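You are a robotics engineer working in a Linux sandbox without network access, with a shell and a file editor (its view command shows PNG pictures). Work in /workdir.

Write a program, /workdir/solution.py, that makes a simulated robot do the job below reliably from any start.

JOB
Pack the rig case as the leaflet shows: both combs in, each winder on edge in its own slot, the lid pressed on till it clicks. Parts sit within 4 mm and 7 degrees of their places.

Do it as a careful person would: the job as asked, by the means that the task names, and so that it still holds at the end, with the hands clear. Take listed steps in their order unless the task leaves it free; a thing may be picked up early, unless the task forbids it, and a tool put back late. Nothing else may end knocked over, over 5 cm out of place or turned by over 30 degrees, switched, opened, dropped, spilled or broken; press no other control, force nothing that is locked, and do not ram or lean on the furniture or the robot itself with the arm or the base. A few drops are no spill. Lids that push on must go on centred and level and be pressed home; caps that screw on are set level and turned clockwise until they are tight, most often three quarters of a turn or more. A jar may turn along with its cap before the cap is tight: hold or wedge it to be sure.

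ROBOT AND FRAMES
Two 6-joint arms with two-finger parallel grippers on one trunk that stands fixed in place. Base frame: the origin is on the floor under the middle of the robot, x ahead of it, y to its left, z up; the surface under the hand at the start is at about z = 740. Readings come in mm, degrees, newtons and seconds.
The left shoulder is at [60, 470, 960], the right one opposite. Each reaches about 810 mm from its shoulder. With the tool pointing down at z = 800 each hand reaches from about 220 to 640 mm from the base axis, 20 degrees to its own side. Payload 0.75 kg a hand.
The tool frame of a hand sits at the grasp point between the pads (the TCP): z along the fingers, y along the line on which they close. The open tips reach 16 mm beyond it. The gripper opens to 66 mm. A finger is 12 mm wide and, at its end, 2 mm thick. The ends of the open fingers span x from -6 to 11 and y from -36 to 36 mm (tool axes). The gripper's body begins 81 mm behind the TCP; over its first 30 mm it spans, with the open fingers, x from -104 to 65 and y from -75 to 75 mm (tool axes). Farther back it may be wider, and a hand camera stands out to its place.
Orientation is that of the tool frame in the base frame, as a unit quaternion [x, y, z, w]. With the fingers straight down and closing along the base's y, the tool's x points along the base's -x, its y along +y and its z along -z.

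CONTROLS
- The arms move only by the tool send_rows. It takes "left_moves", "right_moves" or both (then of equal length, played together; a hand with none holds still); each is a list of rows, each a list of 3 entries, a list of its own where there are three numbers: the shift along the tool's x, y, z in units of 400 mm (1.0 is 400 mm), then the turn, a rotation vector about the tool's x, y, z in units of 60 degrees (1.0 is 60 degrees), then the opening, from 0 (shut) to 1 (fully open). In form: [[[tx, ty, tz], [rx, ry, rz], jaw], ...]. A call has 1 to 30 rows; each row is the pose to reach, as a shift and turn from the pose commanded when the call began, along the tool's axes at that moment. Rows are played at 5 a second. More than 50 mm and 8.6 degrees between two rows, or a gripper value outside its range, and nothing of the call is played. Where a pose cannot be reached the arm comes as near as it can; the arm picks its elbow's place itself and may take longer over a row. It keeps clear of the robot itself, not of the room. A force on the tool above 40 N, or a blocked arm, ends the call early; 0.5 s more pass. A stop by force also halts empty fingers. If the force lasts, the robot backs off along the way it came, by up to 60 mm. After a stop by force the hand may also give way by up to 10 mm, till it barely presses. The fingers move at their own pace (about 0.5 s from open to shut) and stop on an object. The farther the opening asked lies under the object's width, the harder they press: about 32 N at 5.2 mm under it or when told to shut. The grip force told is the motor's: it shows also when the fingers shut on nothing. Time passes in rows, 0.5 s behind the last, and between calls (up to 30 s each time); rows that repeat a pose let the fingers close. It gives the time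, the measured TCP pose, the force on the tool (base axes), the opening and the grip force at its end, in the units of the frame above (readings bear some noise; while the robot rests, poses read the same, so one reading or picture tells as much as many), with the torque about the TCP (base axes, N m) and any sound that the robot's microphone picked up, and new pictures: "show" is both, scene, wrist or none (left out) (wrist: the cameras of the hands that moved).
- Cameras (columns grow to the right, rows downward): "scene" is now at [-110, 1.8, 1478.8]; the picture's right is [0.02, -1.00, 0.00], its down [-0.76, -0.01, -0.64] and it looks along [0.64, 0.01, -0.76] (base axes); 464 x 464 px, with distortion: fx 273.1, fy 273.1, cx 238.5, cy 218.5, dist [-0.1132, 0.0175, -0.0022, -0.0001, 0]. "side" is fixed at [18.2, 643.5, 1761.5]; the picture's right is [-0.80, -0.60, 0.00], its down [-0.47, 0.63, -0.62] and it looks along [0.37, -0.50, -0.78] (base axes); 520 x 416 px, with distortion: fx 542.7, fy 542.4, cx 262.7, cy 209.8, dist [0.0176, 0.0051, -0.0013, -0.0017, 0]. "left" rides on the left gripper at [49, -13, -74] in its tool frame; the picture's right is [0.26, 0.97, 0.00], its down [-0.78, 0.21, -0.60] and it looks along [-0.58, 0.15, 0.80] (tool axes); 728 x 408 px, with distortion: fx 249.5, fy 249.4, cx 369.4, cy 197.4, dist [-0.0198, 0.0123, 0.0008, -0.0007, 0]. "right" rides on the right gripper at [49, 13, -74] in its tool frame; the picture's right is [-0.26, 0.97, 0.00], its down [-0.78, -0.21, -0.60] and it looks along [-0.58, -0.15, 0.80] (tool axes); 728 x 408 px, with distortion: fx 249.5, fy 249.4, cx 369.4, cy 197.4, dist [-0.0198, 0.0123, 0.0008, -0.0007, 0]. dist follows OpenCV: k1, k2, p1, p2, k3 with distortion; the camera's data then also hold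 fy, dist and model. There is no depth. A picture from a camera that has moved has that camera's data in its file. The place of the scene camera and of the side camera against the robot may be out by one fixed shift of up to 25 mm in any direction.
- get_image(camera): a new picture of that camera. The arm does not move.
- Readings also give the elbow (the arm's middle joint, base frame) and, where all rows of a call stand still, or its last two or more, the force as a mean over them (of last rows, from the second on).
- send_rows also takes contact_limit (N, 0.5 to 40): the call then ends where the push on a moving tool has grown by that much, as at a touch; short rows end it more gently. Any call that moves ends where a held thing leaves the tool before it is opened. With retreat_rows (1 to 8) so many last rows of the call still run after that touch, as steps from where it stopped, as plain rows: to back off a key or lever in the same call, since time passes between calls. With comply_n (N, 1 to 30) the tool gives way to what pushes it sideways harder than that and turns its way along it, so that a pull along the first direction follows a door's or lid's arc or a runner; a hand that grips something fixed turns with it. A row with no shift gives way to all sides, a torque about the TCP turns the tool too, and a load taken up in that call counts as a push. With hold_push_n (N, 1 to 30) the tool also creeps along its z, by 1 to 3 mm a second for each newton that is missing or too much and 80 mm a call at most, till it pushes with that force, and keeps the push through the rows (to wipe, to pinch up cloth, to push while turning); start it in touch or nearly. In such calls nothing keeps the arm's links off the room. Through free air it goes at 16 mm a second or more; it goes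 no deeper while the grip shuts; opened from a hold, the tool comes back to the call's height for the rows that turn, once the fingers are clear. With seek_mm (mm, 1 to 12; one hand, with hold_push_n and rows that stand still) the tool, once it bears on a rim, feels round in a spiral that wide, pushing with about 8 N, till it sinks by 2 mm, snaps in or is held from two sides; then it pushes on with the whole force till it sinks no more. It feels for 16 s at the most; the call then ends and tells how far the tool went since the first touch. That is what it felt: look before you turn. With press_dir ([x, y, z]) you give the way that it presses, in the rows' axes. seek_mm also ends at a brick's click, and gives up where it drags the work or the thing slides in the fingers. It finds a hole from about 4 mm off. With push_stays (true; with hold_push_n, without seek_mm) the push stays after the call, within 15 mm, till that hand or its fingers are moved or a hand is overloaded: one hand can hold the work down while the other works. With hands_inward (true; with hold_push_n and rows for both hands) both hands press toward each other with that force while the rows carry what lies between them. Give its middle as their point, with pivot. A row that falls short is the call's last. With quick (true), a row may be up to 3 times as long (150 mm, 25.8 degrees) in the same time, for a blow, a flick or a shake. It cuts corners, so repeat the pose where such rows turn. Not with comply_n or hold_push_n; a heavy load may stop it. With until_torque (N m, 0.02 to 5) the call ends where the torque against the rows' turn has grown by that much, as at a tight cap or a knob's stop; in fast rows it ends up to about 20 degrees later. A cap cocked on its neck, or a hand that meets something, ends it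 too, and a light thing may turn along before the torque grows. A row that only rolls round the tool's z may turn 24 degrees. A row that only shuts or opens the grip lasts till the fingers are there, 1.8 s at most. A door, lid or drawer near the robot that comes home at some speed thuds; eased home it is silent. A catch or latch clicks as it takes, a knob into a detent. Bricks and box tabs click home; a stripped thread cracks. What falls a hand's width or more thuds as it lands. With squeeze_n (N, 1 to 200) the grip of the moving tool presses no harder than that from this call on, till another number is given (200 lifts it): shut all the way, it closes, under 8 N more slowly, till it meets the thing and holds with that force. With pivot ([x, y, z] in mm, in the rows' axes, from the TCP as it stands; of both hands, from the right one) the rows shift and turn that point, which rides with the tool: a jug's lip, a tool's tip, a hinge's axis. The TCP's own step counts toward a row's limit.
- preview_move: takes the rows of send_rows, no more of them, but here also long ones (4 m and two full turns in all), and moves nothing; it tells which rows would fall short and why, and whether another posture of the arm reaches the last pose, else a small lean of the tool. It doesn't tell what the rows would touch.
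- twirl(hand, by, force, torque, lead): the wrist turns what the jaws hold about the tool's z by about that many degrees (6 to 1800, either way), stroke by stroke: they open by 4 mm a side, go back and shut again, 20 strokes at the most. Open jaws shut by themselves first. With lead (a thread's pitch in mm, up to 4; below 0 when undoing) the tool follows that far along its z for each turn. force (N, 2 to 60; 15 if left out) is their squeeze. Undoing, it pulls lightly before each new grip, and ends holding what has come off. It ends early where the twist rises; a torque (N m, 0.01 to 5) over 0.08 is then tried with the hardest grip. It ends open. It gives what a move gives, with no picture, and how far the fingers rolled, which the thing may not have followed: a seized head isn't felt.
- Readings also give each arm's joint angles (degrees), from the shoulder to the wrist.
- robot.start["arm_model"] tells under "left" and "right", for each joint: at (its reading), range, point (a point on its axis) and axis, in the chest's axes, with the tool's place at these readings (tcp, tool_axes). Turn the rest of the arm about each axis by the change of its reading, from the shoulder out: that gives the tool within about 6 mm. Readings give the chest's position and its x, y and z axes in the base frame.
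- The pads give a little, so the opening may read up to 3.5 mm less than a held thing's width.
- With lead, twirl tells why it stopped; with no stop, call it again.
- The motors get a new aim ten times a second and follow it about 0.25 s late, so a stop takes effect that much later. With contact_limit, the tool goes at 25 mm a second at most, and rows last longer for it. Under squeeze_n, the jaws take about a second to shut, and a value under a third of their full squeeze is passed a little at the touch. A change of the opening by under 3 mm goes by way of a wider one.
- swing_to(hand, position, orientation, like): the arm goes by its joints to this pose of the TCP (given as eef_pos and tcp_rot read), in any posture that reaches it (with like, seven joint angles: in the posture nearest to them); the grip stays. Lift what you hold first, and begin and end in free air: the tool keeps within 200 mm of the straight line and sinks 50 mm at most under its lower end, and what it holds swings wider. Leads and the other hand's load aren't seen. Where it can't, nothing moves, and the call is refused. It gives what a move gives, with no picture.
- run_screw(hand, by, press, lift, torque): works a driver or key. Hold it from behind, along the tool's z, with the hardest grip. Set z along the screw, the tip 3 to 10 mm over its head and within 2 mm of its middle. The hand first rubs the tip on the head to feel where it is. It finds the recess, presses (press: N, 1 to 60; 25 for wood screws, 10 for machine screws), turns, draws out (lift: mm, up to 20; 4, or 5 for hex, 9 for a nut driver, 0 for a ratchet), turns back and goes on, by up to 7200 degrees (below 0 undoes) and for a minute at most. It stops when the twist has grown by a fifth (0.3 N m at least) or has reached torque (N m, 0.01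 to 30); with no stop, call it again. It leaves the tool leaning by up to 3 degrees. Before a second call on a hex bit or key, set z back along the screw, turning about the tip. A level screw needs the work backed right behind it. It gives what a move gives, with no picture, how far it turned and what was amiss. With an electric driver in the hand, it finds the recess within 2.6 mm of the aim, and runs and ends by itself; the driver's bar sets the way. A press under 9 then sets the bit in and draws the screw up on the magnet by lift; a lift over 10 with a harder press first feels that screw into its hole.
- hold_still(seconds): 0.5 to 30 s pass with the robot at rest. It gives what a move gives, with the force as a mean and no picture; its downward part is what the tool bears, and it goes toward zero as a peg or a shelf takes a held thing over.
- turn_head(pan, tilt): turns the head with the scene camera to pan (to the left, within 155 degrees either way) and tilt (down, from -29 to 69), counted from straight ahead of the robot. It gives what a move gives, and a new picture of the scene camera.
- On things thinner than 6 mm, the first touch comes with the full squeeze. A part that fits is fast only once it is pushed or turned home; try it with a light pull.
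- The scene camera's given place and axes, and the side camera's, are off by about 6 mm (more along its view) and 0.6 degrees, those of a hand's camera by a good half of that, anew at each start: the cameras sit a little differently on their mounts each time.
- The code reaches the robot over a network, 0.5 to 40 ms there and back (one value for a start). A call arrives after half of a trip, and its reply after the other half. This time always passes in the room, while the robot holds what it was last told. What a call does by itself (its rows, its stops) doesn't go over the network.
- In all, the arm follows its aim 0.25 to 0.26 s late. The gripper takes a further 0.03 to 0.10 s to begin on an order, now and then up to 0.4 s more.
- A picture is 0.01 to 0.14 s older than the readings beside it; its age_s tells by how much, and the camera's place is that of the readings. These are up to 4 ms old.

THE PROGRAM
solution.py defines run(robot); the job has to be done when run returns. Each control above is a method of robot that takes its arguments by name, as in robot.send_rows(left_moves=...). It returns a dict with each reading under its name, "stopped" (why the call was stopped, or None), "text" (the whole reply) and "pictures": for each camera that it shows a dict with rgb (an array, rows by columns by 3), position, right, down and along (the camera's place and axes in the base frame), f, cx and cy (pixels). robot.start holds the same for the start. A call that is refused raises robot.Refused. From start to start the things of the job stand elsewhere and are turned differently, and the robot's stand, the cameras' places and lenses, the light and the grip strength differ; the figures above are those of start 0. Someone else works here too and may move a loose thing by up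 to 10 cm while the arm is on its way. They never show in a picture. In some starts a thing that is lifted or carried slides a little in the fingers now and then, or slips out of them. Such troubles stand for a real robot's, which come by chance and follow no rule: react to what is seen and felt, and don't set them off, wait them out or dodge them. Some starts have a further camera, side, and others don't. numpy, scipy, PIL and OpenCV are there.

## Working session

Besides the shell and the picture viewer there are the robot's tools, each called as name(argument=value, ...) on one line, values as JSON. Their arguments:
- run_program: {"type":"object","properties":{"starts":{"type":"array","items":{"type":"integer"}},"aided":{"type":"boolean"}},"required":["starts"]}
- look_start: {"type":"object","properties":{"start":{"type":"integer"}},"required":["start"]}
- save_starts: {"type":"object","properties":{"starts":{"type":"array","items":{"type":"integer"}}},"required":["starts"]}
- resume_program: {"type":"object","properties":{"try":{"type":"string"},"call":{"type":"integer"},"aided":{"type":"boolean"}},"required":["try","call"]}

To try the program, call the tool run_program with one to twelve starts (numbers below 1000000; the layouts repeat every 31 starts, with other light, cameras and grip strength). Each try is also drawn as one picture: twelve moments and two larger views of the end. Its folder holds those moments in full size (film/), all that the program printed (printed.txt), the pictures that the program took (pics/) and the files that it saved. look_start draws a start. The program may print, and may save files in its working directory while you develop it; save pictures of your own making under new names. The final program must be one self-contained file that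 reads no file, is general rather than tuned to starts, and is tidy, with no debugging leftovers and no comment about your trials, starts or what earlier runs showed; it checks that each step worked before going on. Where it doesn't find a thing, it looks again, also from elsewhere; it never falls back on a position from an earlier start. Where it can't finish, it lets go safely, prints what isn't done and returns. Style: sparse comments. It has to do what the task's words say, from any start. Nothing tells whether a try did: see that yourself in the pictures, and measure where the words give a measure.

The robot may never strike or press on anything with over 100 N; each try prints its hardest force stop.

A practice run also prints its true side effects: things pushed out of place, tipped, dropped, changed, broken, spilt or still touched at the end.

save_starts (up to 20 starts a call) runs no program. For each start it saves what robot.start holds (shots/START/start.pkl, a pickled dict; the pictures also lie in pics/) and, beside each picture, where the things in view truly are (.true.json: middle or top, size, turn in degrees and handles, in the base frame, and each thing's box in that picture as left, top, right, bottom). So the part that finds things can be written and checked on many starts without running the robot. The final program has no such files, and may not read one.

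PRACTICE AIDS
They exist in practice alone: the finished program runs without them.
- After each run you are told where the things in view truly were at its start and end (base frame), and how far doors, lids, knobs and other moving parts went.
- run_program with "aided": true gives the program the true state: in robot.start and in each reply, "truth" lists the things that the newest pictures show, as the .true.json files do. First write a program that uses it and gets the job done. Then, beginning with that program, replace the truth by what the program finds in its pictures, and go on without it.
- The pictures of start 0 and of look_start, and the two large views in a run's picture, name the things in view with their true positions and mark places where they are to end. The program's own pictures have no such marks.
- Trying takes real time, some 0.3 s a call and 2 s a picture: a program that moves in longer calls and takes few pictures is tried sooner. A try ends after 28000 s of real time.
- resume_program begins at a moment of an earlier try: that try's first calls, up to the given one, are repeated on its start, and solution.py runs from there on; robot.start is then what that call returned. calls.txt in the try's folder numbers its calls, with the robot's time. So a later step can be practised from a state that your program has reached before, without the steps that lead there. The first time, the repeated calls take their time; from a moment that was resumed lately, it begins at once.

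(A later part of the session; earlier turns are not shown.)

run_program(starts=[18616,18618,18619,18620,18621,18622,18623,18624,18625,18626,18627,18628])

```text
start 18616: the program ran to its end; ended at 861 s after 565 calls; force stops 0; side effects: none; picture: runs/034_start18616/film.png
truly, at the start (base frame, mm): slotted comb middle [404.0, -40.0, 760.0], turned -166.0 degrees; long red winder middle [524.0, 157.0, 767.0], turned -90.0 degrees; long yellow winder middle [570.0, 157.0, 767.0], turned -90.0 degrees; long blue winder middle [432.0, 157.0, 767.0], turned -90.0 degrees; long orange winder middle [657.0, 186.0, 767.0], turned -15.0 degrees; long green winder middle [478.0, 157.0, 767.0], turned -90.0 degrees; slotted comb middle [398.0, -207.0, 760.0], turned 175.0 degrees; short blue winder middle [662.0, 133.0, 767.0], turned 16.0 degrees; short green winder middle [650.0, 35.0, 767.0], turned -90.0 degrees; short orange winder middle [462.0, 68.0, 767.0], turned -1.0 degrees; short red winder middle [384.0, 129.0, 767.0], turned -120.0 degrees; short yellow winder middle [680.0, -114.0, 767.0], turned 129.0 degrees; case lid middle [530.0, -470.0, 777.0], turned 24.0 degrees; case kit board middle [532.0, -155.0, 750.0], turned -90.0 degrees; rig case middle [557.0, -155.0, 764.0], turned -90.0 degrees; red boot sock middle [577.0, 394.0, 745.0], its own corners (two of the hem, then the upper outer ends) [[757.0, 351.0, 748.0], [583.0, 478.0, 743.0], [384.0, 378.0, 743.0], [420.0, 315.0, 752.0]], the middle of its top edge [605.0, 384.0, 746.0], 100% lying open
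truly, at the end (base frame, mm): slotted comb middle [557.0, -109.0, 764.0], turned 90.0 degrees; long red winder middle [505.0, -110.0, 774.0], turned -90.0 degrees; long yellow winder middle [531.0, -110.0, 774.0], turned -90.0 degrees; long blue winder middle [557.0, -110.0, 774.0], turned -89.0 degrees; long orange winder middle [583.0, -108.0, 774.0], turned -89.0 degrees; long green winder middle [609.0, -109.0, 774.0], turned -90.0 degrees; slotted comb middle [557.0, -223.0, 764.0], turned -90.0 degrees; short blue winder middle [505.0, -223.0, 774.0], turned 90.0 degrees; short green winder middle [530.0, -223.0, 774.0], turned -90.0 degrees; short orange winder middle [556.0, -224.0, 774.0], turned 90.0 degrees; short red winder middle [583.0, -223.0, 774.0], turned -89.0 degrees; short yellow winder middle [609.0, -221.0, 774.0], turned -90.0 degrees; case lid middle [558.0, -154.0, 796.0], turned -90.0 degrees; red boot sock middle [577.0, 394.0, 745.0], its own corners (two of the hem, then the upper outer ends) [[757.0, 351.0, 748.0], [583.0, 478.0, 743.0], [384.0, 378.0, 743.0], [420.0, 315.0, 752.0]], the middle of its top edge [605.0, 384.0, 746.0], 100% lying open; red boot sock middle [577.0, 331.0, 743.0], its own corners (two of the hem, then the upper outer ends) [[758.0, 288.0, 746.0], [583.0, 415.0, 741.0], [382.0, 316.0, 742.0], [420.0, 250.0, 746.0]], the middle of its top edge [605.0, 320.0, 742.0], 100% lying open
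The case is packed and its lid has clicked.

start 18618: the program ran to its end; ended at 655 s after 433 calls; force stops 0; side effects: none; picture: runs/034_start18618/film.png
truly, at the start (base frame, mm): slotted comb middle [364.0, 151.0, 760.0], turned 0.0 degrees; long red winder middle [474.0, 357.0, 767.0], turned -90.0 degrees; long yellow winder middle [520.0, 357.0, 767.0], turned -90.0 degrees; long blue winder middle [382.0, 357.0, 767.0], turned -90.0 degrees; long orange winder middle [566.0, 357.0, 767.0], turned -90.0 degrees; long green winder middle [338.0, 309.0, 767.0], turned -96.0 degrees; slotted comb middle [305.0, -55.0, 755.0], turned -5.0 degrees; short blue winder middle [616.0, 368.0, 767.0], turned 62.0 degrees; short green winder middle [600.0, 235.0, 767.0], turned -90.0 degrees; short orange winder middle [492.0, 204.0, 767.0], turned 179.0 degrees; short red winder middle [308.0, 146.0, 755.0], turned -91.0 degrees; short yellow winder middle [332.0, 41.0, 767.0], turned 1.0 degrees; case lid middle [492.0, -291.0, 777.0], turned 96.0 degrees; case kit board middle [482.0, 45.0, 750.0], turned -90.0 degrees; rig case middle [507.0, 45.0, 764.0], turned -90.0 degrees; red boot sock middle [527.0, 531.0, 743.0], its own corners (two of the hem, then the upper outer ends) [[708.0, 487.0, 746.0], [533.0, 615.0, 741.0], [333.0, 516.0, 742.0], [370.0, 450.0, 746.0]], the middle of its top edge [555.0, 519.0, 742.0], 100% lying open
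truly, at the end (base frame, mm): slotted comb middle [507.0, 91.0, 764.0], turned 90.0 degrees; long red winder middle [455.0, 92.0, 774.0], turned -90.0 degrees; long yellow winder middle [481.0, 92.0, 774.0], turned -90.0 degrees; long blue winder middle [507.0, 89.0, 774.0], turned -89.0 degrees; long orange winder middle [533.0, 92.0, 774.0], turned -90.0 degrees; long green winder middle [559.0, 91.0, 774.0], turned -90.0 degrees; slotted comb middle [508.0, -24.0, 764.0], turned 90.0 degrees; short blue winder middle [456.0, -25.0, 774.0], turned -90.0 degrees; short green winder middle [482.0, -26.0, 774.0], turned -90.0 degrees; short orange winder middle [508.0, -24.0, 774.0], turned 90.0 degrees; short red winder middle [534.0, -24.0, 774.0], turned -90.0 degrees; short yellow winder middle [560.0, -23.0, 774.0], turned 90.0 degrees; case lid middle [508.0, 45.0, 795.0], turned -90.0 degrees; red boot sock middle [527.0, 531.0, 743.0], its own corners (two of the hem, then the upper outer ends) [[708.0, 487.0, 746.0], [533.0, 615.0, 741.0], [333.0, 516.0, 742.0], [370.0, 450.0, 746.0]], the middle of its top edge [555.0, 519.0, 742.0], 100% lying open; red boot sock middle [527.0, 594.0, 745.0], its own corners (two of the hem, then the upper outer ends) [[708.0, 550.0, 748.0], [534.0, 678.0, 743.0], [334.0, 578.0, 743.0], [370.0, 515.0, 752.0]], the middle of its top edge [555.0, 583.0, 746.0], 100% lying open
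The case is packed and its lid has clicked.

start 18619: the program ran to its end; ended at 786 s after 516 calls; force stops 0; side effects: none; picture: runs/034_start18619/film.png
truly, at the start (base frame, mm): slotted comb middle [364.0, -49.0, 760.0], turned 0.0 degrees; long red winder middle [474.0, 157.0, 767.0], turned -90.0 degrees; long yellow winder middle [520.0, 157.0, 767.0], turned -90.0 degrees; long blue winder middle [382.0, 157.0, 767.0], turned -90.0 degrees; long orange winder middle [589.0, 169.0, 767.0], turned -93.0 degrees; long green winder middle [428.0, 157.0, 767.0], turned -90.0 degrees; slotted comb middle [364.0, -221.0, 760.0], turned 0.0 degrees; short blue winder middle [554.0, 35.0, 767.0], turned -90.0 degrees; short green winder middle [634.0, 169.0, 767.0], turned -140.0 degrees; short orange winder middle [308.0, 61.0, 755.0], turned -80.0 degrees; short red winder middle [416.0, 35.0, 767.0], turned -90.0 degrees; short yellow winder middle [487.0, 34.0, 767.0], turned 90.0 degrees; case lid middle [499.0, -488.0, 777.0], turned 130.0 degrees; rig case middle [507.0, -155.0, 764.0], turned -90.0 degrees; case kit board middle [482.0, -155.0, 750.0], turned -90.0 degrees; red boot sock middle [527.0, 331.0, 743.0], its own corners (two of the hem, then the upper outer ends) [[708.0, 287.0, 746.0], [533.0, 415.0, 741.0], [333.0, 316.0, 742.0], [370.0, 250.0, 746.0]], the middle of its top edge [555.0, 319.0, 742.0], 100% lying open
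truly, at the end (base frame, mm): slotted comb middle [507.0, -109.0, 764.0], turned 90.0 degrees; long red winder middle [456.0, -110.0, 774.0], turned -90.0 degrees; long yellow winder middle [481.0, -109.0, 774.0], turned -90.0 degrees; long blue winder middle [507.0, -110.0, 774.0], turned -90.0 degrees; long orange winder middle [533.0, -109.0, 774.0], turned -91.0 degrees; long green winder middle [559.0, -108.0, 774.0], turned -90.0 degrees; slotted comb middle [508.0, -223.0, 764.0], turned 90.0 degrees; short blue winder middle [455.0, -224.0, 774.0], turned 90.0 degrees; short green winder middle [481.0, -224.0, 774.0], turned -90.0 degrees; short orange winder middle [507.0, -224.0, 774.0], turned 90.0 degrees; short red winder middle [533.0, -223.0, 774.0], turned -90.0 degrees; short yellow winder middle [560.0, -223.0, 774.0], turned 90.0 degrees; case lid middle [508.0, -155.0, 796.0], turned -90.0 degrees; red boot sock middle [527.0, 394.0, 745.0], its own corners (two of the hem, then the upper outer ends) [[708.0, 350.0, 748.0], [534.0, 478.0, 743.0], [334.0, 378.0, 743.0], [370.0, 315.0, 752.0]], the middle of its top edge [555.0, 383.0, 746.0], 100% lying open; red boot sock middle [527.0, 331.0, 743.0], its own corners (two of the hem, then the upper outer ends) [[708.0, 287.0, 746.0], [533.0, 415.0, 741.0], [333.0, 316.0, 742.0], [370.0, 250.0, 746.0]], the middle of its top edge [555.0, 319.0, 742.0], 100% lying open
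The case is packed and its lid has clicked.

start 18620: the program ran to its end; ended at 811 s after 536 calls; force stops 0; side effects: none; picture: runs/034_start18620/film.png
truly, at the start (base frame, mm): slotted comb middle [364.0, 51.0, 760.0], turned 0.0 degrees; long red winder middle [651.0, 253.0, 766.0], turned 151.0 degrees; long yellow winder middle [520.0, 257.0, 767.0], turned -90.0 degrees; long blue winder middle [382.0, 257.0, 767.0], turned -90.0 degrees; long orange winder middle [566.0, 257.0, 767.0], turned -90.0 degrees; long green winder middle [428.0, 257.0, 767.0], turned -90.0 degrees; slotted comb middle [364.0, -121.0, 760.0], turned 0.0 degrees; short blue winder middle [554.0, 135.0, 767.0], turned -90.0 degrees; short green winder middle [600.0, 135.0, 767.0], turned -90.0 degrees; short orange winder middle [462.0, 135.0, 767.0], turned -90.0 degrees; short red winder middle [313.0, 228.0, 755.0], turned 87.0 degrees; short yellow winder middle [348.0, 163.0, 767.0], turned -175.0 degrees; case lid middle [477.0, -339.0, 777.0], turned 3.0 degrees; case kit board middle [482.0, -55.0, 750.0], turned -90.0 degrees; rig case middle [507.0, -55.0, 764.0], turned -90.0 degrees
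truly, at the end (base frame, mm): slotted comb middle [508.0, -9.0, 764.0], turned -90.0 degrees; long red winder middle [456.0, -9.0, 774.0], turned 90.0 degrees; long yellow winder middle [482.0, -11.0, 774.0], turned -90.0 degrees; long blue winder middle [508.0, -8.0, 774.0], turned -90.0 degrees; long orange winder middle [534.0, -10.0, 774.0], turned -90.0 degrees; long green winder middle [560.0, -10.0, 774.0], turned -90.0 degrees; slotted comb middle [508.0, -124.0, 764.0], turned 90.0 degrees; short blue winder middle [455.0, -124.0, 774.0], turned 90.0 degrees; short green winder middle [481.0, -123.0, 774.0], turned -90.0 degrees; short orange winder middle [508.0, -123.0, 774.0], turned -90.0 degrees; short red winder middle [534.0, -123.0, 774.0], turned 90.0 degrees; short yellow winder middle [559.0, -123.0, 774.0], turned -90.0 degrees; case lid middle [507.0, -55.0, 795.0], turned -90.0 degrees; red boot sock middle [527.0, 494.0, 745.0], its own corners (two of the hem, then the upper outer ends) [[708.0, 450.0, 748.0], [534.0, 578.0, 743.0], [334.0, 478.0, 743.0], [370.0, 415.0, 752.0]], the middle of its top edge [555.0, 483.0, 746.0], 100% lying open; red boot sock middle [527.0, 431.0, 743.0], its own corners (two of the hem, then the upper outer ends) [[708.0, 387.0, 746.0], [533.0, 515.0, 741.0], [333.0, 416.0, 742.0], [370.0, 350.0, 746.0]], the middle of its top edge [555.0, 419.0, 742.0], 100% lying open
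The case is packed and its lid has clicked.

start 18621: the program ran to its end; ended at 689 s after 479 calls; force stops 0; side effects: none; picture: runs/034_start18621/film.png
truly, at the start (base frame, mm): slotted comb middle [364.0, -49.0, 760.0], turned 0.0 degrees; long red winder middle [345.0, 165.0, 767.0], turned -102.0 degrees; long yellow winder middle [520.0, 157.0, 767.0], turned -90.0 degrees; long blue winder middle [382.0, 157.0, 767.0], turned -90.0 degrees; long orange winder middle [606.0, 155.0, 767.0], turned -82.0 degrees; long green winder middle [428.0, 157.0, 767.0], turned -90.0 degrees; slotted comb middle [334.0, -238.0, 760.0], turned -22.0 degrees; short blue winder middle [554.0, 35.0, 767.0], turned -90.0 degrees; short green winder middle [600.0, 35.0, 767.0], turned -90.0 degrees; short orange winder middle [295.0, 17.0, 745.0], turned 109.0 degrees; short red winder middle [416.0, 35.0, 767.0], turned -90.0 degrees; short yellow winder middle [641.0, -137.0, 767.0], turned -69.0 degrees; case lid middle [492.0, -472.0, 777.0], turned 145.0 degrees; case kit board middle [482.0, -155.0, 750.0], turned -90.0 degrees; rig case middle [507.0, -155.0, 764.0], turned -90.0 degrees; red boot sock middle [527.0, 331.0, 743.0], its own corners (two of the hem, then the upper outer ends) [[708.0, 287.0, 746.0], [533.0, 415.0, 741.0], [333.0, 316.0, 742.0], [370.0, 250.0, 746.0]], the middle of its top edge [555.0, 319.0, 742.0], 100% lying open
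truly, at the end (base frame, mm): slotted comb middle [507.0, -109.0, 764.0], turned 90.0 degrees; long red winder middle [456.0, -109.0, 774.0], turned -91.0 degrees; long yellow winder middle [481.0, -109.0, 774.0], turned -89.0 degrees; long blue winder middle [507.0, -109.0, 774.0], turned -91.0 degrees; long orange winder middle [533.0, -110.0, 774.0], turned -91.0 degrees; long green winder middle [559.0, -110.0, 774.0], turned -90.0 degrees; slotted comb middle [508.0, -224.0, 764.0], turned -90.0 degrees; short blue winder middle [456.0, -224.0, 774.0], turned -91.0 degrees; short green winder middle [482.0, -223.0, 774.0], turned -91.0 degrees; short orange winder middle [508.0, -224.0, 774.0], turned 90.0 degrees; short red winder middle [534.0, -224.0, 774.0], turned 90.0 degrees; short yellow winder middle [560.0, -224.0, 774.0], turned -90.0 degrees; case lid middle [507.0, -155.0, 795.0], turned -90.0 degrees; red boot sock middle [527.0, 394.0, 745.0], its own corners (two of the hem, then the upper outer ends) [[708.0, 350.0, 748.0], [534.0, 478.0, 743.0], [334.0, 378.0, 743.0], [370.0, 315.0, 752.0]], the middle of its top edge [555.0, 383.0, 746.0], 100% lying open; red boot sock middle [527.0, 331.0, 743.0], its own corners (two of the hem, then the upper outer ends) [[708.0, 287.0, 746.0], [533.0, 415.0, 741.0], [333.0, 316.0, 742.0], [370.0, 250.0, 746.0]], the middle of its top edge [555.0, 319.0, 742.0], 100% lying open
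The case is packed and its lid has clicked.

start 18622: the program ran to its end; ended at 822 s after 550 calls; force stops 0; side effects: none; picture: runs/034_start18622/film.png
truly, at the start (base frame, mm): slotted comb middle [372.0, 88.0, 760.0], turned 5.0 degrees; long red winder middle [474.0, 257.0, 767.0], turned -90.0 degrees; long yellow winder middle [546.0, 225.0, 767.0], turned -89.0 degrees; long blue winder middle [382.0, 257.0, 767.0], turned -90.0 degrees; long orange winder middle [647.0, 271.0, 766.0], turned -32.0 degrees; long green winder middle [428.0, 257.0, 767.0], turned -90.0 degrees; slotted comb middle [387.0, -109.0, 760.0], turned -176.0 degrees; short blue winder middle [341.0, 228.0, 767.0], turned -97.0 degrees; short green winder middle [620.0, 92.0, 767.0], turned 166.0 degrees; short orange winder middle [462.0, 135.0, 767.0], turned -90.0 degrees; short red winder middle [296.0, -31.0, 745.0], turned -74.0 degrees; short yellow winder middle [632.0, -3.0, 767.0], turned -59.0 degrees; case lid middle [454.0, -353.0, 777.0], turned 164.0 degrees; case kit board middle [482.0, -55.0, 750.0], turned -90.0 degrees; rig case middle [507.0, -55.0, 764.0], turned -90.0 degrees
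truly, at the end (base frame, mm): slotted comb middle [508.0, -9.0, 764.0], turned -90.0 degrees; long red winder middle [456.0, -8.0, 774.0], turned -89.0 degrees; long yellow winder middle [482.0, -9.0, 774.0], turned -90.0 degrees; long blue winder middle [508.0, -10.0, 774.0], turned -90.0 degrees; long orange winder middle [534.0, -10.0, 774.0], turned -90.0 degrees; long green winder middle [560.0, -9.0, 774.0], turned -90.0 degrees; slotted comb middle [508.0, -123.0, 764.0], turned 90.0 degrees; short blue winder middle [456.0, -123.0, 774.0], turned -90.0 degrees; short green winder middle [482.0, -123.0, 774.0], turned 90.0 degrees; short orange winder middle [508.0, -123.0, 774.0], turned -90.0 degrees; short red winder middle [534.0, -124.0, 774.0], turned 90.0 degrees; short yellow winder middle [560.0, -122.0, 774.0], turned -90.0 degrees; case lid middle [507.0, -54.0, 795.0], turned 90.0 degrees; red boot sock middle [527.0, 494.0, 745.0], its own corners (two of the hem, then the upper outer ends) [[708.0, 450.0, 748.0], [534.0, 578.0, 743.0], [334.0, 478.0, 743.0], [370.0, 415.0, 752.0]], the middle of its top edge [555.0, 483.0, 746.0], 100% lying open; red boot sock middle [527.0, 431.0, 743.0], its own corners (two of the hem, then the upper outer ends) [[708.0, 387.0, 746.0], [533.0, 515.0, 741.0], [333.0, 416.0, 742.0], [370.0, 350.0, 746.0]], the middle of its top edge [555.0, 419.0, 742.0], 100% lying open
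The case is packed and its lid has clicked.

start 18623: the program ran to its end; ended at 846 s after 536 calls; force stops 0; side effects: none; picture: runs/034_start18623/film.png
truly, at the start (base frame, mm): slotted comb middle [368.0, 73.0, 760.0], turned 4.0 degrees; long red winder middle [474.0, 307.0, 767.0], turned -90.0 degrees; long yellow winder middle [307.0, 83.0, 745.0], turned -90.0 degrees; long blue winder middle [382.0, 307.0, 767.0], turned -90.0 degrees; long orange winder middle [299.0, 284.0, 755.0], turned -85.0 degrees; long green winder middle [428.0, 307.0, 767.0], turned -90.0 degrees; slotted comb middle [349.0, -87.0, 760.0], turned 147.0 degrees; short blue winder middle [628.0, 311.0, 767.0], turned 4.0 degrees; short green winder middle [600.0, 185.0, 767.0], turned -90.0 degrees; short orange winder middle [462.0, 185.0, 767.0], turned -90.0 degrees; short red winder middle [639.0, 215.0, 767.0], turned 91.0 degrees; short yellow winder middle [579.0, 369.0, 767.0], turned 30.0 degrees; case lid middle [446.0, -352.0, 777.0], turned 42.0 degrees; case kit board middle [482.0, -5.0, 750.0], turned -90.0 degrees; rig case middle [507.0, -5.0, 764.0], turned -90.0 degrees
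truly, at the end (base frame, mm): slotted comb middle [508.0, 41.0, 764.0], turned -90.0 degrees; long red winder middle [456.0, 43.0, 774.0], turned -90.0 degrees; long yellow winder middle [482.0, 43.0, 774.0], turned -91.0 degrees; long blue winder middle [508.0, 41.0, 774.0], turned -90.0 degrees; long orange winder middle [534.0, 40.0, 774.0], turned 90.0 degrees; long green winder middle [560.0, 42.0, 774.0], turned 90.0 degrees; slotted comb middle [507.0, -74.0, 764.0], turned -90.0 degrees; short blue winder middle [455.0, -74.0, 774.0], turned -90.0 degrees; short green winder middle [481.0, -73.0, 774.0], turned -91.0 degrees; short orange winder middle [507.0, -73.0, 774.0], turned -90.0 degrees; short red winder middle [533.0, -73.0, 774.0], turned 90.0 degrees; short yellow winder middle [559.0, -73.0, 774.0], turned 90.0 degrees; case lid middle [508.0, -4.0, 796.0], turned -90.0 degrees; red boot sock middle [527.0, 481.0, 743.0], its own corners (two of the hem, then the upper outer ends) [[708.0, 437.0, 746.0], [533.0, 565.0, 741.0], [333.0, 466.0, 742.0], [370.0, 400.0, 746.0]], the middle of its top edge [555.0, 469.0, 742.0], 100% lying open; red boot sock middle [527.0, 544.0, 745.0], its own corners (two of the hem, then the upper outer ends) [[708.0, 500.0, 748.0], [534.0, 628.0, 743.0], [334.0, 528.0, 743.0], [370.0, 465.0, 752.0]], the middle of its top edge [555.0, 533.0, 746.0], 100% lying open
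comb: slipped out of the fingers
The case is packed and its lid has clicked.

start 18624: the program ran to its end; ended at 868 s after 542 calls; force stops 0; side effects: none; picture: runs/034_start18624/film.png
truly, at the start (base frame, mm): slotted comb middle [356.0, 100.0, 760.0], turned -175.0 degrees; long red winder middle [474.0, 257.0, 767.0], turned -90.0 degrees; long yellow winder middle [520.0, 257.0, 767.0], turned -90.0 degrees; long blue winder middle [293.0, 248.0, 745.0], turned 103.0 degrees; long orange winder middle [566.0, 257.0, 767.0], turned -90.0 degrees; long green winder middle [432.0, 192.0, 767.0], turned 95.0 degrees; slotted comb middle [364.0, -93.0, 760.0], turned 160.0 degrees; short blue winder middle [669.0, 248.0, 745.0], turned 75.0 degrees; short green winder middle [655.0, 42.0, 755.0], turned 91.0 degrees; short orange winder middle [462.0, 135.0, 767.0], turned -90.0 degrees; short red winder middle [293.0, 78.0, 755.0], turned 92.0 degrees; short yellow winder middle [367.0, 303.0, 767.0], turned 68.0 degrees; case lid middle [530.0, -297.0, 777.0], turned -172.0 degrees; case kit board middle [482.0, -55.0, 750.0], turned -90.0 degrees; rig case middle [507.0, -55.0, 764.0], turned -90.0 degrees; red boot sock middle [527.0, 431.0, 743.0], its own corners (two of the hem, then the upper outer ends) [[708.0, 387.0, 746.0], [533.0, 515.0, 741.0], [333.0, 416.0, 742.0], [370.0, 350.0, 746.0]], the middle of its top edge [555.0, 419.0, 742.0], 100% lying open
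truly, at the end (base frame, mm): slotted comb middle [507.0, -9.0, 764.0], turned 90.0 degrees; long red winder middle [455.0, -9.0, 774.0], turned 90.0 degrees; long yellow winder middle [481.0, -9.0, 774.0], turned -90.0 degrees; long blue winder middle [507.0, -9.0, 774.0], turned 90.0 degrees; long orange winder middle [533.0, -8.0, 774.0], turned -90.0 degrees; long green winder middle [559.0, -11.0, 774.0], turned 91.0 degrees; slotted comb middle [508.0, -123.0, 764.0], turned -90.0 degrees; short blue winder middle [456.0, -123.0, 774.0], turned 89.0 degrees; short green winder middle [482.0, -123.0, 774.0], turned 90.0 degrees; short orange winder middle [508.0, -123.0, 774.0], turned 90.0 degrees; short red winder middle [534.0, -123.0, 774.0], turned 89.0 degrees; short yellow winder middle [559.0, -124.0, 774.0], turned -90.0 degrees; case lid middle [508.0, -54.0, 796.0], turned -90.0 degrees; red boot sock middle [527.0, 494.0, 745.0], its own corners (two of the hem, then the upper outer ends) [[708.0, 450.0, 748.0], [534.0, 578.0, 743.0], [334.0, 478.0, 743.0], [370.0, 415.0, 752.0]], the middle of its top edge [555.0, 483.0, 746.0], 100% lying open; red boot sock middle [527.0, 431.0, 743.0], its own corners (two of the hem, then the upper outer ends) [[708.0, 387.0, 746.0], [533.0, 515.0, 741.0], [333.0, 416.0, 742.0], [370.0, 350.0, 746.0]], the middle of its top edge [555.0, 419.0, 742.0], 100% lying open
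The case is packed and its lid has clicked.

start 18625: the program ran to its end; ended at 801 s after 535 calls; force stops 0; side effects: none; picture: runs/034_start18625/film.png
truly, at the start (base frame, mm): slotted comb middle [414.0, 101.0, 760.0], turned 0.0 degrees; long red winder middle [524.0, 307.0, 767.0], turned -90.0 degrees; long yellow winder middle [570.0, 307.0, 767.0], turned -90.0 degrees; long blue winder middle [347.0, 318.0, 755.0], turned -89.0 degrees; long orange winder middle [616.0, 307.0, 767.0], turned -90.0 degrees; long green winder middle [406.0, 291.0, 767.0], turned 103.0 degrees; slotted comb middle [355.0, -23.0, 755.0], turned -175.0 degrees; short blue winder middle [679.0, 104.0, 767.0], turned -111.0 degrees; short green winder middle [678.0, 303.0, 767.0], turned -74.0 degrees; short orange winder middle [512.0, 185.0, 767.0], turned -90.0 degrees; short red winder middle [466.0, 185.0, 767.0], turned -90.0 degrees; short yellow winder middle [558.0, 185.0, 767.0], turned -90.0 degrees; case lid middle [508.0, -284.0, 777.0], turned 50.0 degrees; case kit board middle [532.0, -5.0, 750.0], turned -90.0 degrees; rig case middle [557.0, -5.0, 764.0], turned -90.0 degrees
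truly, at the end (base frame, mm): slotted comb middle [558.0, 41.0, 764.0], turned 90.0 degrees; long red winder middle [506.0, 40.0, 774.0], turned 90.0 degrees; long yellow winder middle [532.0, 41.0, 774.0], turned -89.0 degrees; long blue winder middle [558.0, 41.0, 774.0], turned -90.0 degrees; long orange winder middle [584.0, 40.0, 774.0], turned -90.0 degrees; long green winder middle [610.0, 40.0, 774.0], turned 90.0 degrees; slotted comb middle [558.0, -73.0, 764.0], turned -90.0 degrees; short blue winder middle [506.0, -73.0, 774.0], turned -90.0 degrees; short green winder middle [532.0, -73.0, 774.0], turned -90.0 degrees; short orange winder middle [558.0, -73.0, 774.0], turned -90.0 degrees; short red winder middle [584.0, -73.0, 774.0], turned -90.0 degrees; short yellow winder middle [610.0, -73.0, 774.0], turned -90.0 degrees; case lid middle [558.0, -4.0, 796.0], turned 90.0 degrees; red boot sock middle [577.0, 481.0, 743.0], its own corners (two of the hem, then the upper outer ends) [[758.0, 438.0, 746.0], [583.0, 565.0, 741.0], [382.0, 466.0, 742.0], [420.0, 400.0, 746.0]], the middle of its top edge [605.0, 470.0, 742.0], 100% lying open; red boot sock middle [577.0, 544.0, 745.0], its own corners (two of the hem, then the upper outer ends) [[757.0, 501.0, 748.0], [583.0, 628.0, 743.0], [384.0, 528.0, 743.0], [420.0, 465.0, 752.0]], the middle of its top edge [605.0, 534.0, 746.0], 100% lying open
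The case is packed and its lid has clicked.

start 18626: the program ran to its end; ended at 870 s after 562 calls; force stops 0; side effects: none; picture: runs/034_start18626/film.png
truly, at the start (base frame, mm): slotted comb middle [364.0, -49.0, 760.0], turned 0.0 degrees; long red winder middle [474.0, 157.0, 767.0], turned -90.0 degrees; long yellow winder middle [520.0, 157.0, 767.0], turned -90.0 degrees; long blue winder middle [326.0, 138.0, 767.0], turned 78.0 degrees; long orange winder middle [566.0, 157.0, 767.0], turned -90.0 degrees; long green winder middle [405.0, 159.0, 767.0], turned 80.0 degrees; slotted comb middle [359.0, -365.0, 760.0], turned -129.0 degrees; short blue winder middle [664.0, -182.0, 745.0], turned 86.0 degrees; short green winder middle [630.0, 28.0, 767.0], turned -96.0 degrees; short orange winder middle [462.0, 35.0, 767.0], turned -90.0 degrees; short red winder middle [300.0, -60.0, 755.0], turned 92.0 degrees; short yellow winder middle [649.0, 150.0, 766.0], turned 175.0 degrees; case lid middle [562.0, -425.0, 777.0], turned 79.0 degrees; case kit board middle [482.0, -155.0, 750.0], turned -90.0 degrees; rig case middle [507.0, -155.0, 764.0], turned -90.0 degrees; red boot sock middle [527.0, 331.0, 743.0], its own corners (two of the hem, then the upper outer ends) [[708.0, 287.0, 746.0], [533.0, 415.0, 741.0], [333.0, 316.0, 742.0], [370.0, 250.0, 746.0]], the middle of its top edge [555.0, 319.0, 742.0], 100% lying open
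truly, at the end (base frame, mm): slotted comb middle [508.0, -109.0, 764.0], turned -90.0 degrees; long red winder middle [456.0, -108.0, 774.0], turned -90.0 degrees; long yellow winder middle [482.0, -110.0, 774.0], turned -90.0 degrees; long blue winder middle [508.0, -108.0, 774.0], turned 90.0 degrees; long orange winder middle [534.0, -110.0, 774.0], turned -90.0 degrees; long green winder middle [560.0, -109.0, 774.0], turned 90.0 degrees; slotted comb middle [508.0, -223.0, 764.0], turned -90.0 degrees; short blue winder middle [456.0, -224.0, 774.0], turned 90.0 degrees; short green winder middle [482.0, -223.0, 774.0], turned -90.0 degrees; short orange winder middle [508.0, -223.0, 774.0], turned -90.0 degrees; short red winder middle [534.0, -223.0, 774.0], turned 90.0 degrees; short yellow winder middle [560.0, -223.0, 774.0], turned 90.0 degrees; case lid middle [508.0, -154.0, 796.0], turned -90.0 degrees; red boot sock middle [527.0, 394.0, 745.0], its own corners (two of the hem, then the upper outer ends) [[708.0, 350.0, 748.0], [534.0, 478.0, 743.0], [334.0, 378.0, 743.0], [370.0, 315.0, 752.0]], the middle of its top edge [555.0, 383.0, 746.0], 100% lying open; red boot sock middle [527.0, 331.0, 743.0], its own corners (two of the hem, then the upper outer ends) [[708.0, 287.0, 746.0], [533.0, 415.0, 741.0], [333.0, 316.0, 742.0], [370.0, 250.0, 746.0]], the middle of its top edge [555.0, 319.0, 742.0], 100% lying open
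The case is packed and its lid has clicked.

start 18627: the program ran to its end; ended at 931 s after 603 calls; force stops 0; side effects: none; picture: runs/034_start18627/film.png
truly, at the start (base frame, mm): slotted comb middle [414.0, 101.0, 760.0], turned 0.0 degrees; long red winder middle [524.0, 307.0, 767.0], turned -90.0 degrees; long yellow winder middle [641.0, 356.0, 767.0], turned -176.0 degrees; long blue winder middle [432.0, 307.0, 767.0], turned -90.0 degrees; long orange winder middle [344.0, 264.0, 745.0], turned -83.0 degrees; long green winder middle [478.0, 307.0, 767.0], turned -90.0 degrees; slotted comb middle [400.0, -43.0, 760.0], turned -120.0 degrees; short blue winder middle [689.0, 90.0, 767.0], turned 74.0 degrees; short green winder middle [673.0, 255.0, 767.0], turned 113.0 degrees; short orange winder middle [512.0, 185.0, 767.0], turned -90.0 degrees; short red winder middle [354.0, 66.0, 745.0], turned 89.0 degrees; short yellow winder middle [581.0, 147.0, 767.0], turned -1.0 degrees; case lid middle [529.0, -334.0, 777.0], turned -55.0 degrees; case kit board middle [532.0, -5.0, 750.0], turned -90.0 degrees; rig case middle [557.0, -5.0, 764.0], turned -90.0 degrees
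truly, at the end (base frame, mm): slotted comb middle [558.0, 42.0, 764.0], turned 90.0 degrees; long red winder middle [506.0, 43.0, 774.0], turned -90.0 degrees; long yellow winder middle [532.0, 41.0, 774.0], turned 92.0 degrees; long blue winder middle [558.0, 42.0, 774.0], turned -90.0 degrees; long orange winder middle [584.0, 42.0, 774.0], turned 90.0 degrees; long green winder middle [610.0, 41.0, 774.0], turned -90.0 degrees; slotted comb middle [558.0, -73.0, 764.0], turned 90.0 degrees; short blue winder middle [505.0, -72.0, 774.0], turned 90.0 degrees; short green winder middle [532.0, -73.0, 774.0], turned 88.0 degrees; short orange winder middle [557.0, -72.0, 774.0], turned -90.0 degrees; short red winder middle [584.0, -73.0, 774.0], turned 91.0 degrees; short yellow winder middle [610.0, -74.0, 774.0], turned -90.0 degrees; case lid middle [557.0, -4.0, 795.0], turned 90.0 degrees; red boot sock middle [577.0, 481.0, 743.0], its own corners (two of the hem, then the upper outer ends) [[758.0, 438.0, 746.0], [583.0, 565.0, 741.0], [382.0, 466.0, 742.0], [420.0, 400.0, 746.0]], the middle of its top edge [605.0, 470.0, 742.0], 100% lying open; red boot sock middle [577.0, 544.0, 745.0], its own corners (two of the hem, then the upper outer ends) [[757.0, 501.0, 748.0], [583.0, 628.0, 743.0], [384.0, 528.0, 743.0], [420.0, 465.0, 752.0]], the middle of its top edge [605.0, 534.0, 746.0], 100% lying open
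The case is packed and its lid has clicked.

start 18628: the program ran to its end; ended at 795 s after 523 calls; force stops 0; side effects: none; picture: runs/034_start18628/film.png
truly, at the start (base frame, mm): slotted comb middle [364.0, 101.0, 760.0], turned 0.0 degrees; long red winder middle [474.0, 307.0, 767.0], turned -90.0 degrees; long yellow winder middle [520.0, 307.0, 767.0], turned -90.0 degrees; long blue winder middle [382.0, 307.0, 767.0], turned -90.0 degrees; long orange winder middle [666.0, 238.0, 745.0], turned 94.0 degrees; long green winder middle [428.0, 307.0, 767.0], turned -90.0 degrees; slotted comb middle [344.0, -88.0, 760.0], turned -145.0 degrees; short blue winder middle [587.0, 365.0, 767.0], turned 25.0 degrees; short green winder middle [618.0, 96.0, 767.0], turned -98.0 degrees; short orange winder middle [297.0, 200.0, 745.0], turned -92.0 degrees; short red winder middle [416.0, 185.0, 767.0], turned -90.0 degrees; short yellow winder middle [508.0, 185.0, 767.0], turned -90.0 degrees; case lid middle [520.0, -329.0, 777.0], turned -174.0 degrees; case kit board middle [482.0, -5.0, 750.0], turned -90.0 degrees; rig case middle [507.0, -5.0, 764.0], turned -90.0 degrees; red boot sock middle [527.0, 481.0, 743.0], its own corners (two of the hem, then the upper outer ends) [[708.0, 437.0, 746.0], [533.0, 565.0, 741.0], [333.0, 466.0, 742.0], [370.0, 400.0, 746.0]], the middle of its top edge [555.0, 469.0, 742.0], 100% lying open
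truly, at the end (base frame, mm): slotted comb middle [508.0, 41.0, 764.0], turned -90.0 degrees; long red winder middle [456.0, 40.0, 774.0], turned -90.0 degrees; long yellow winder middle [482.0, 40.0, 774.0], turned -91.0 degrees; long blue winder middle [508.0, 40.0, 774.0], turned -90.0 degrees; long orange winder middle [534.0, 40.0, 774.0], turned -90.0 degrees; long green winder middle [560.0, 40.0, 774.0], turned -90.0 degrees; slotted comb middle [507.0, -74.0, 764.0], turned 90.0 degrees; short blue winder middle [455.0, -74.0, 774.0], turned -90.0 degrees; short green winder middle [480.0, -75.0, 774.0], turned -90.0 degrees; short orange winder middle [507.0, -76.0, 774.0], turned 90.0 degrees; short red winder middle [532.0, -74.0, 774.0], turned -90.0 degrees; short yellow winder middle [559.0, -73.0, 774.0], turned -90.0 degrees; case lid middle [508.0, -5.0, 796.0], turned 90.0 degrees; red boot sock middle [527.0, 481.0, 743.0], its own corners (two of the hem, then the upper outer ends) [[708.0, 437.0, 746.0], [533.0, 565.0, 741.0], [333.0, 466.0, 742.0], [370.0, 400.0, 746.0]], the middle of its top edge [555.0, 469.0, 742.0], 100% lying open; red boot sock middle [527.0, 544.0, 745.0], its own corners (two of the hem, then the upper outer ends) [[708.0, 500.0, 748.0], [534.0, 628.0, 743.0], [334.0, 528.0, 743.0], [370.0, 465.0, 752.0]], the middle of its top edge [555.0, 533.0, 746.0], 100% lying open
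The case is packed and its lid has clicked.
```

```bash
cd /workdir && cp -r src src_034 && python3 final.py && wc solution.py && grep -n -E "note\(|HOOK|os\.environ|open\(|pickle|import " solution.py
```

```text
unused ['_', '__init__', '__len__', 'run']
long [] lines 1967 False
 1967 12470 97348 solution.py
8:import collections
9:import contextlib
10:import itertools
12:import cv2
13:import numpy as np
14:from scipy import ndimage, optimize
15:from scipy.spatial.transform import Rotation
```

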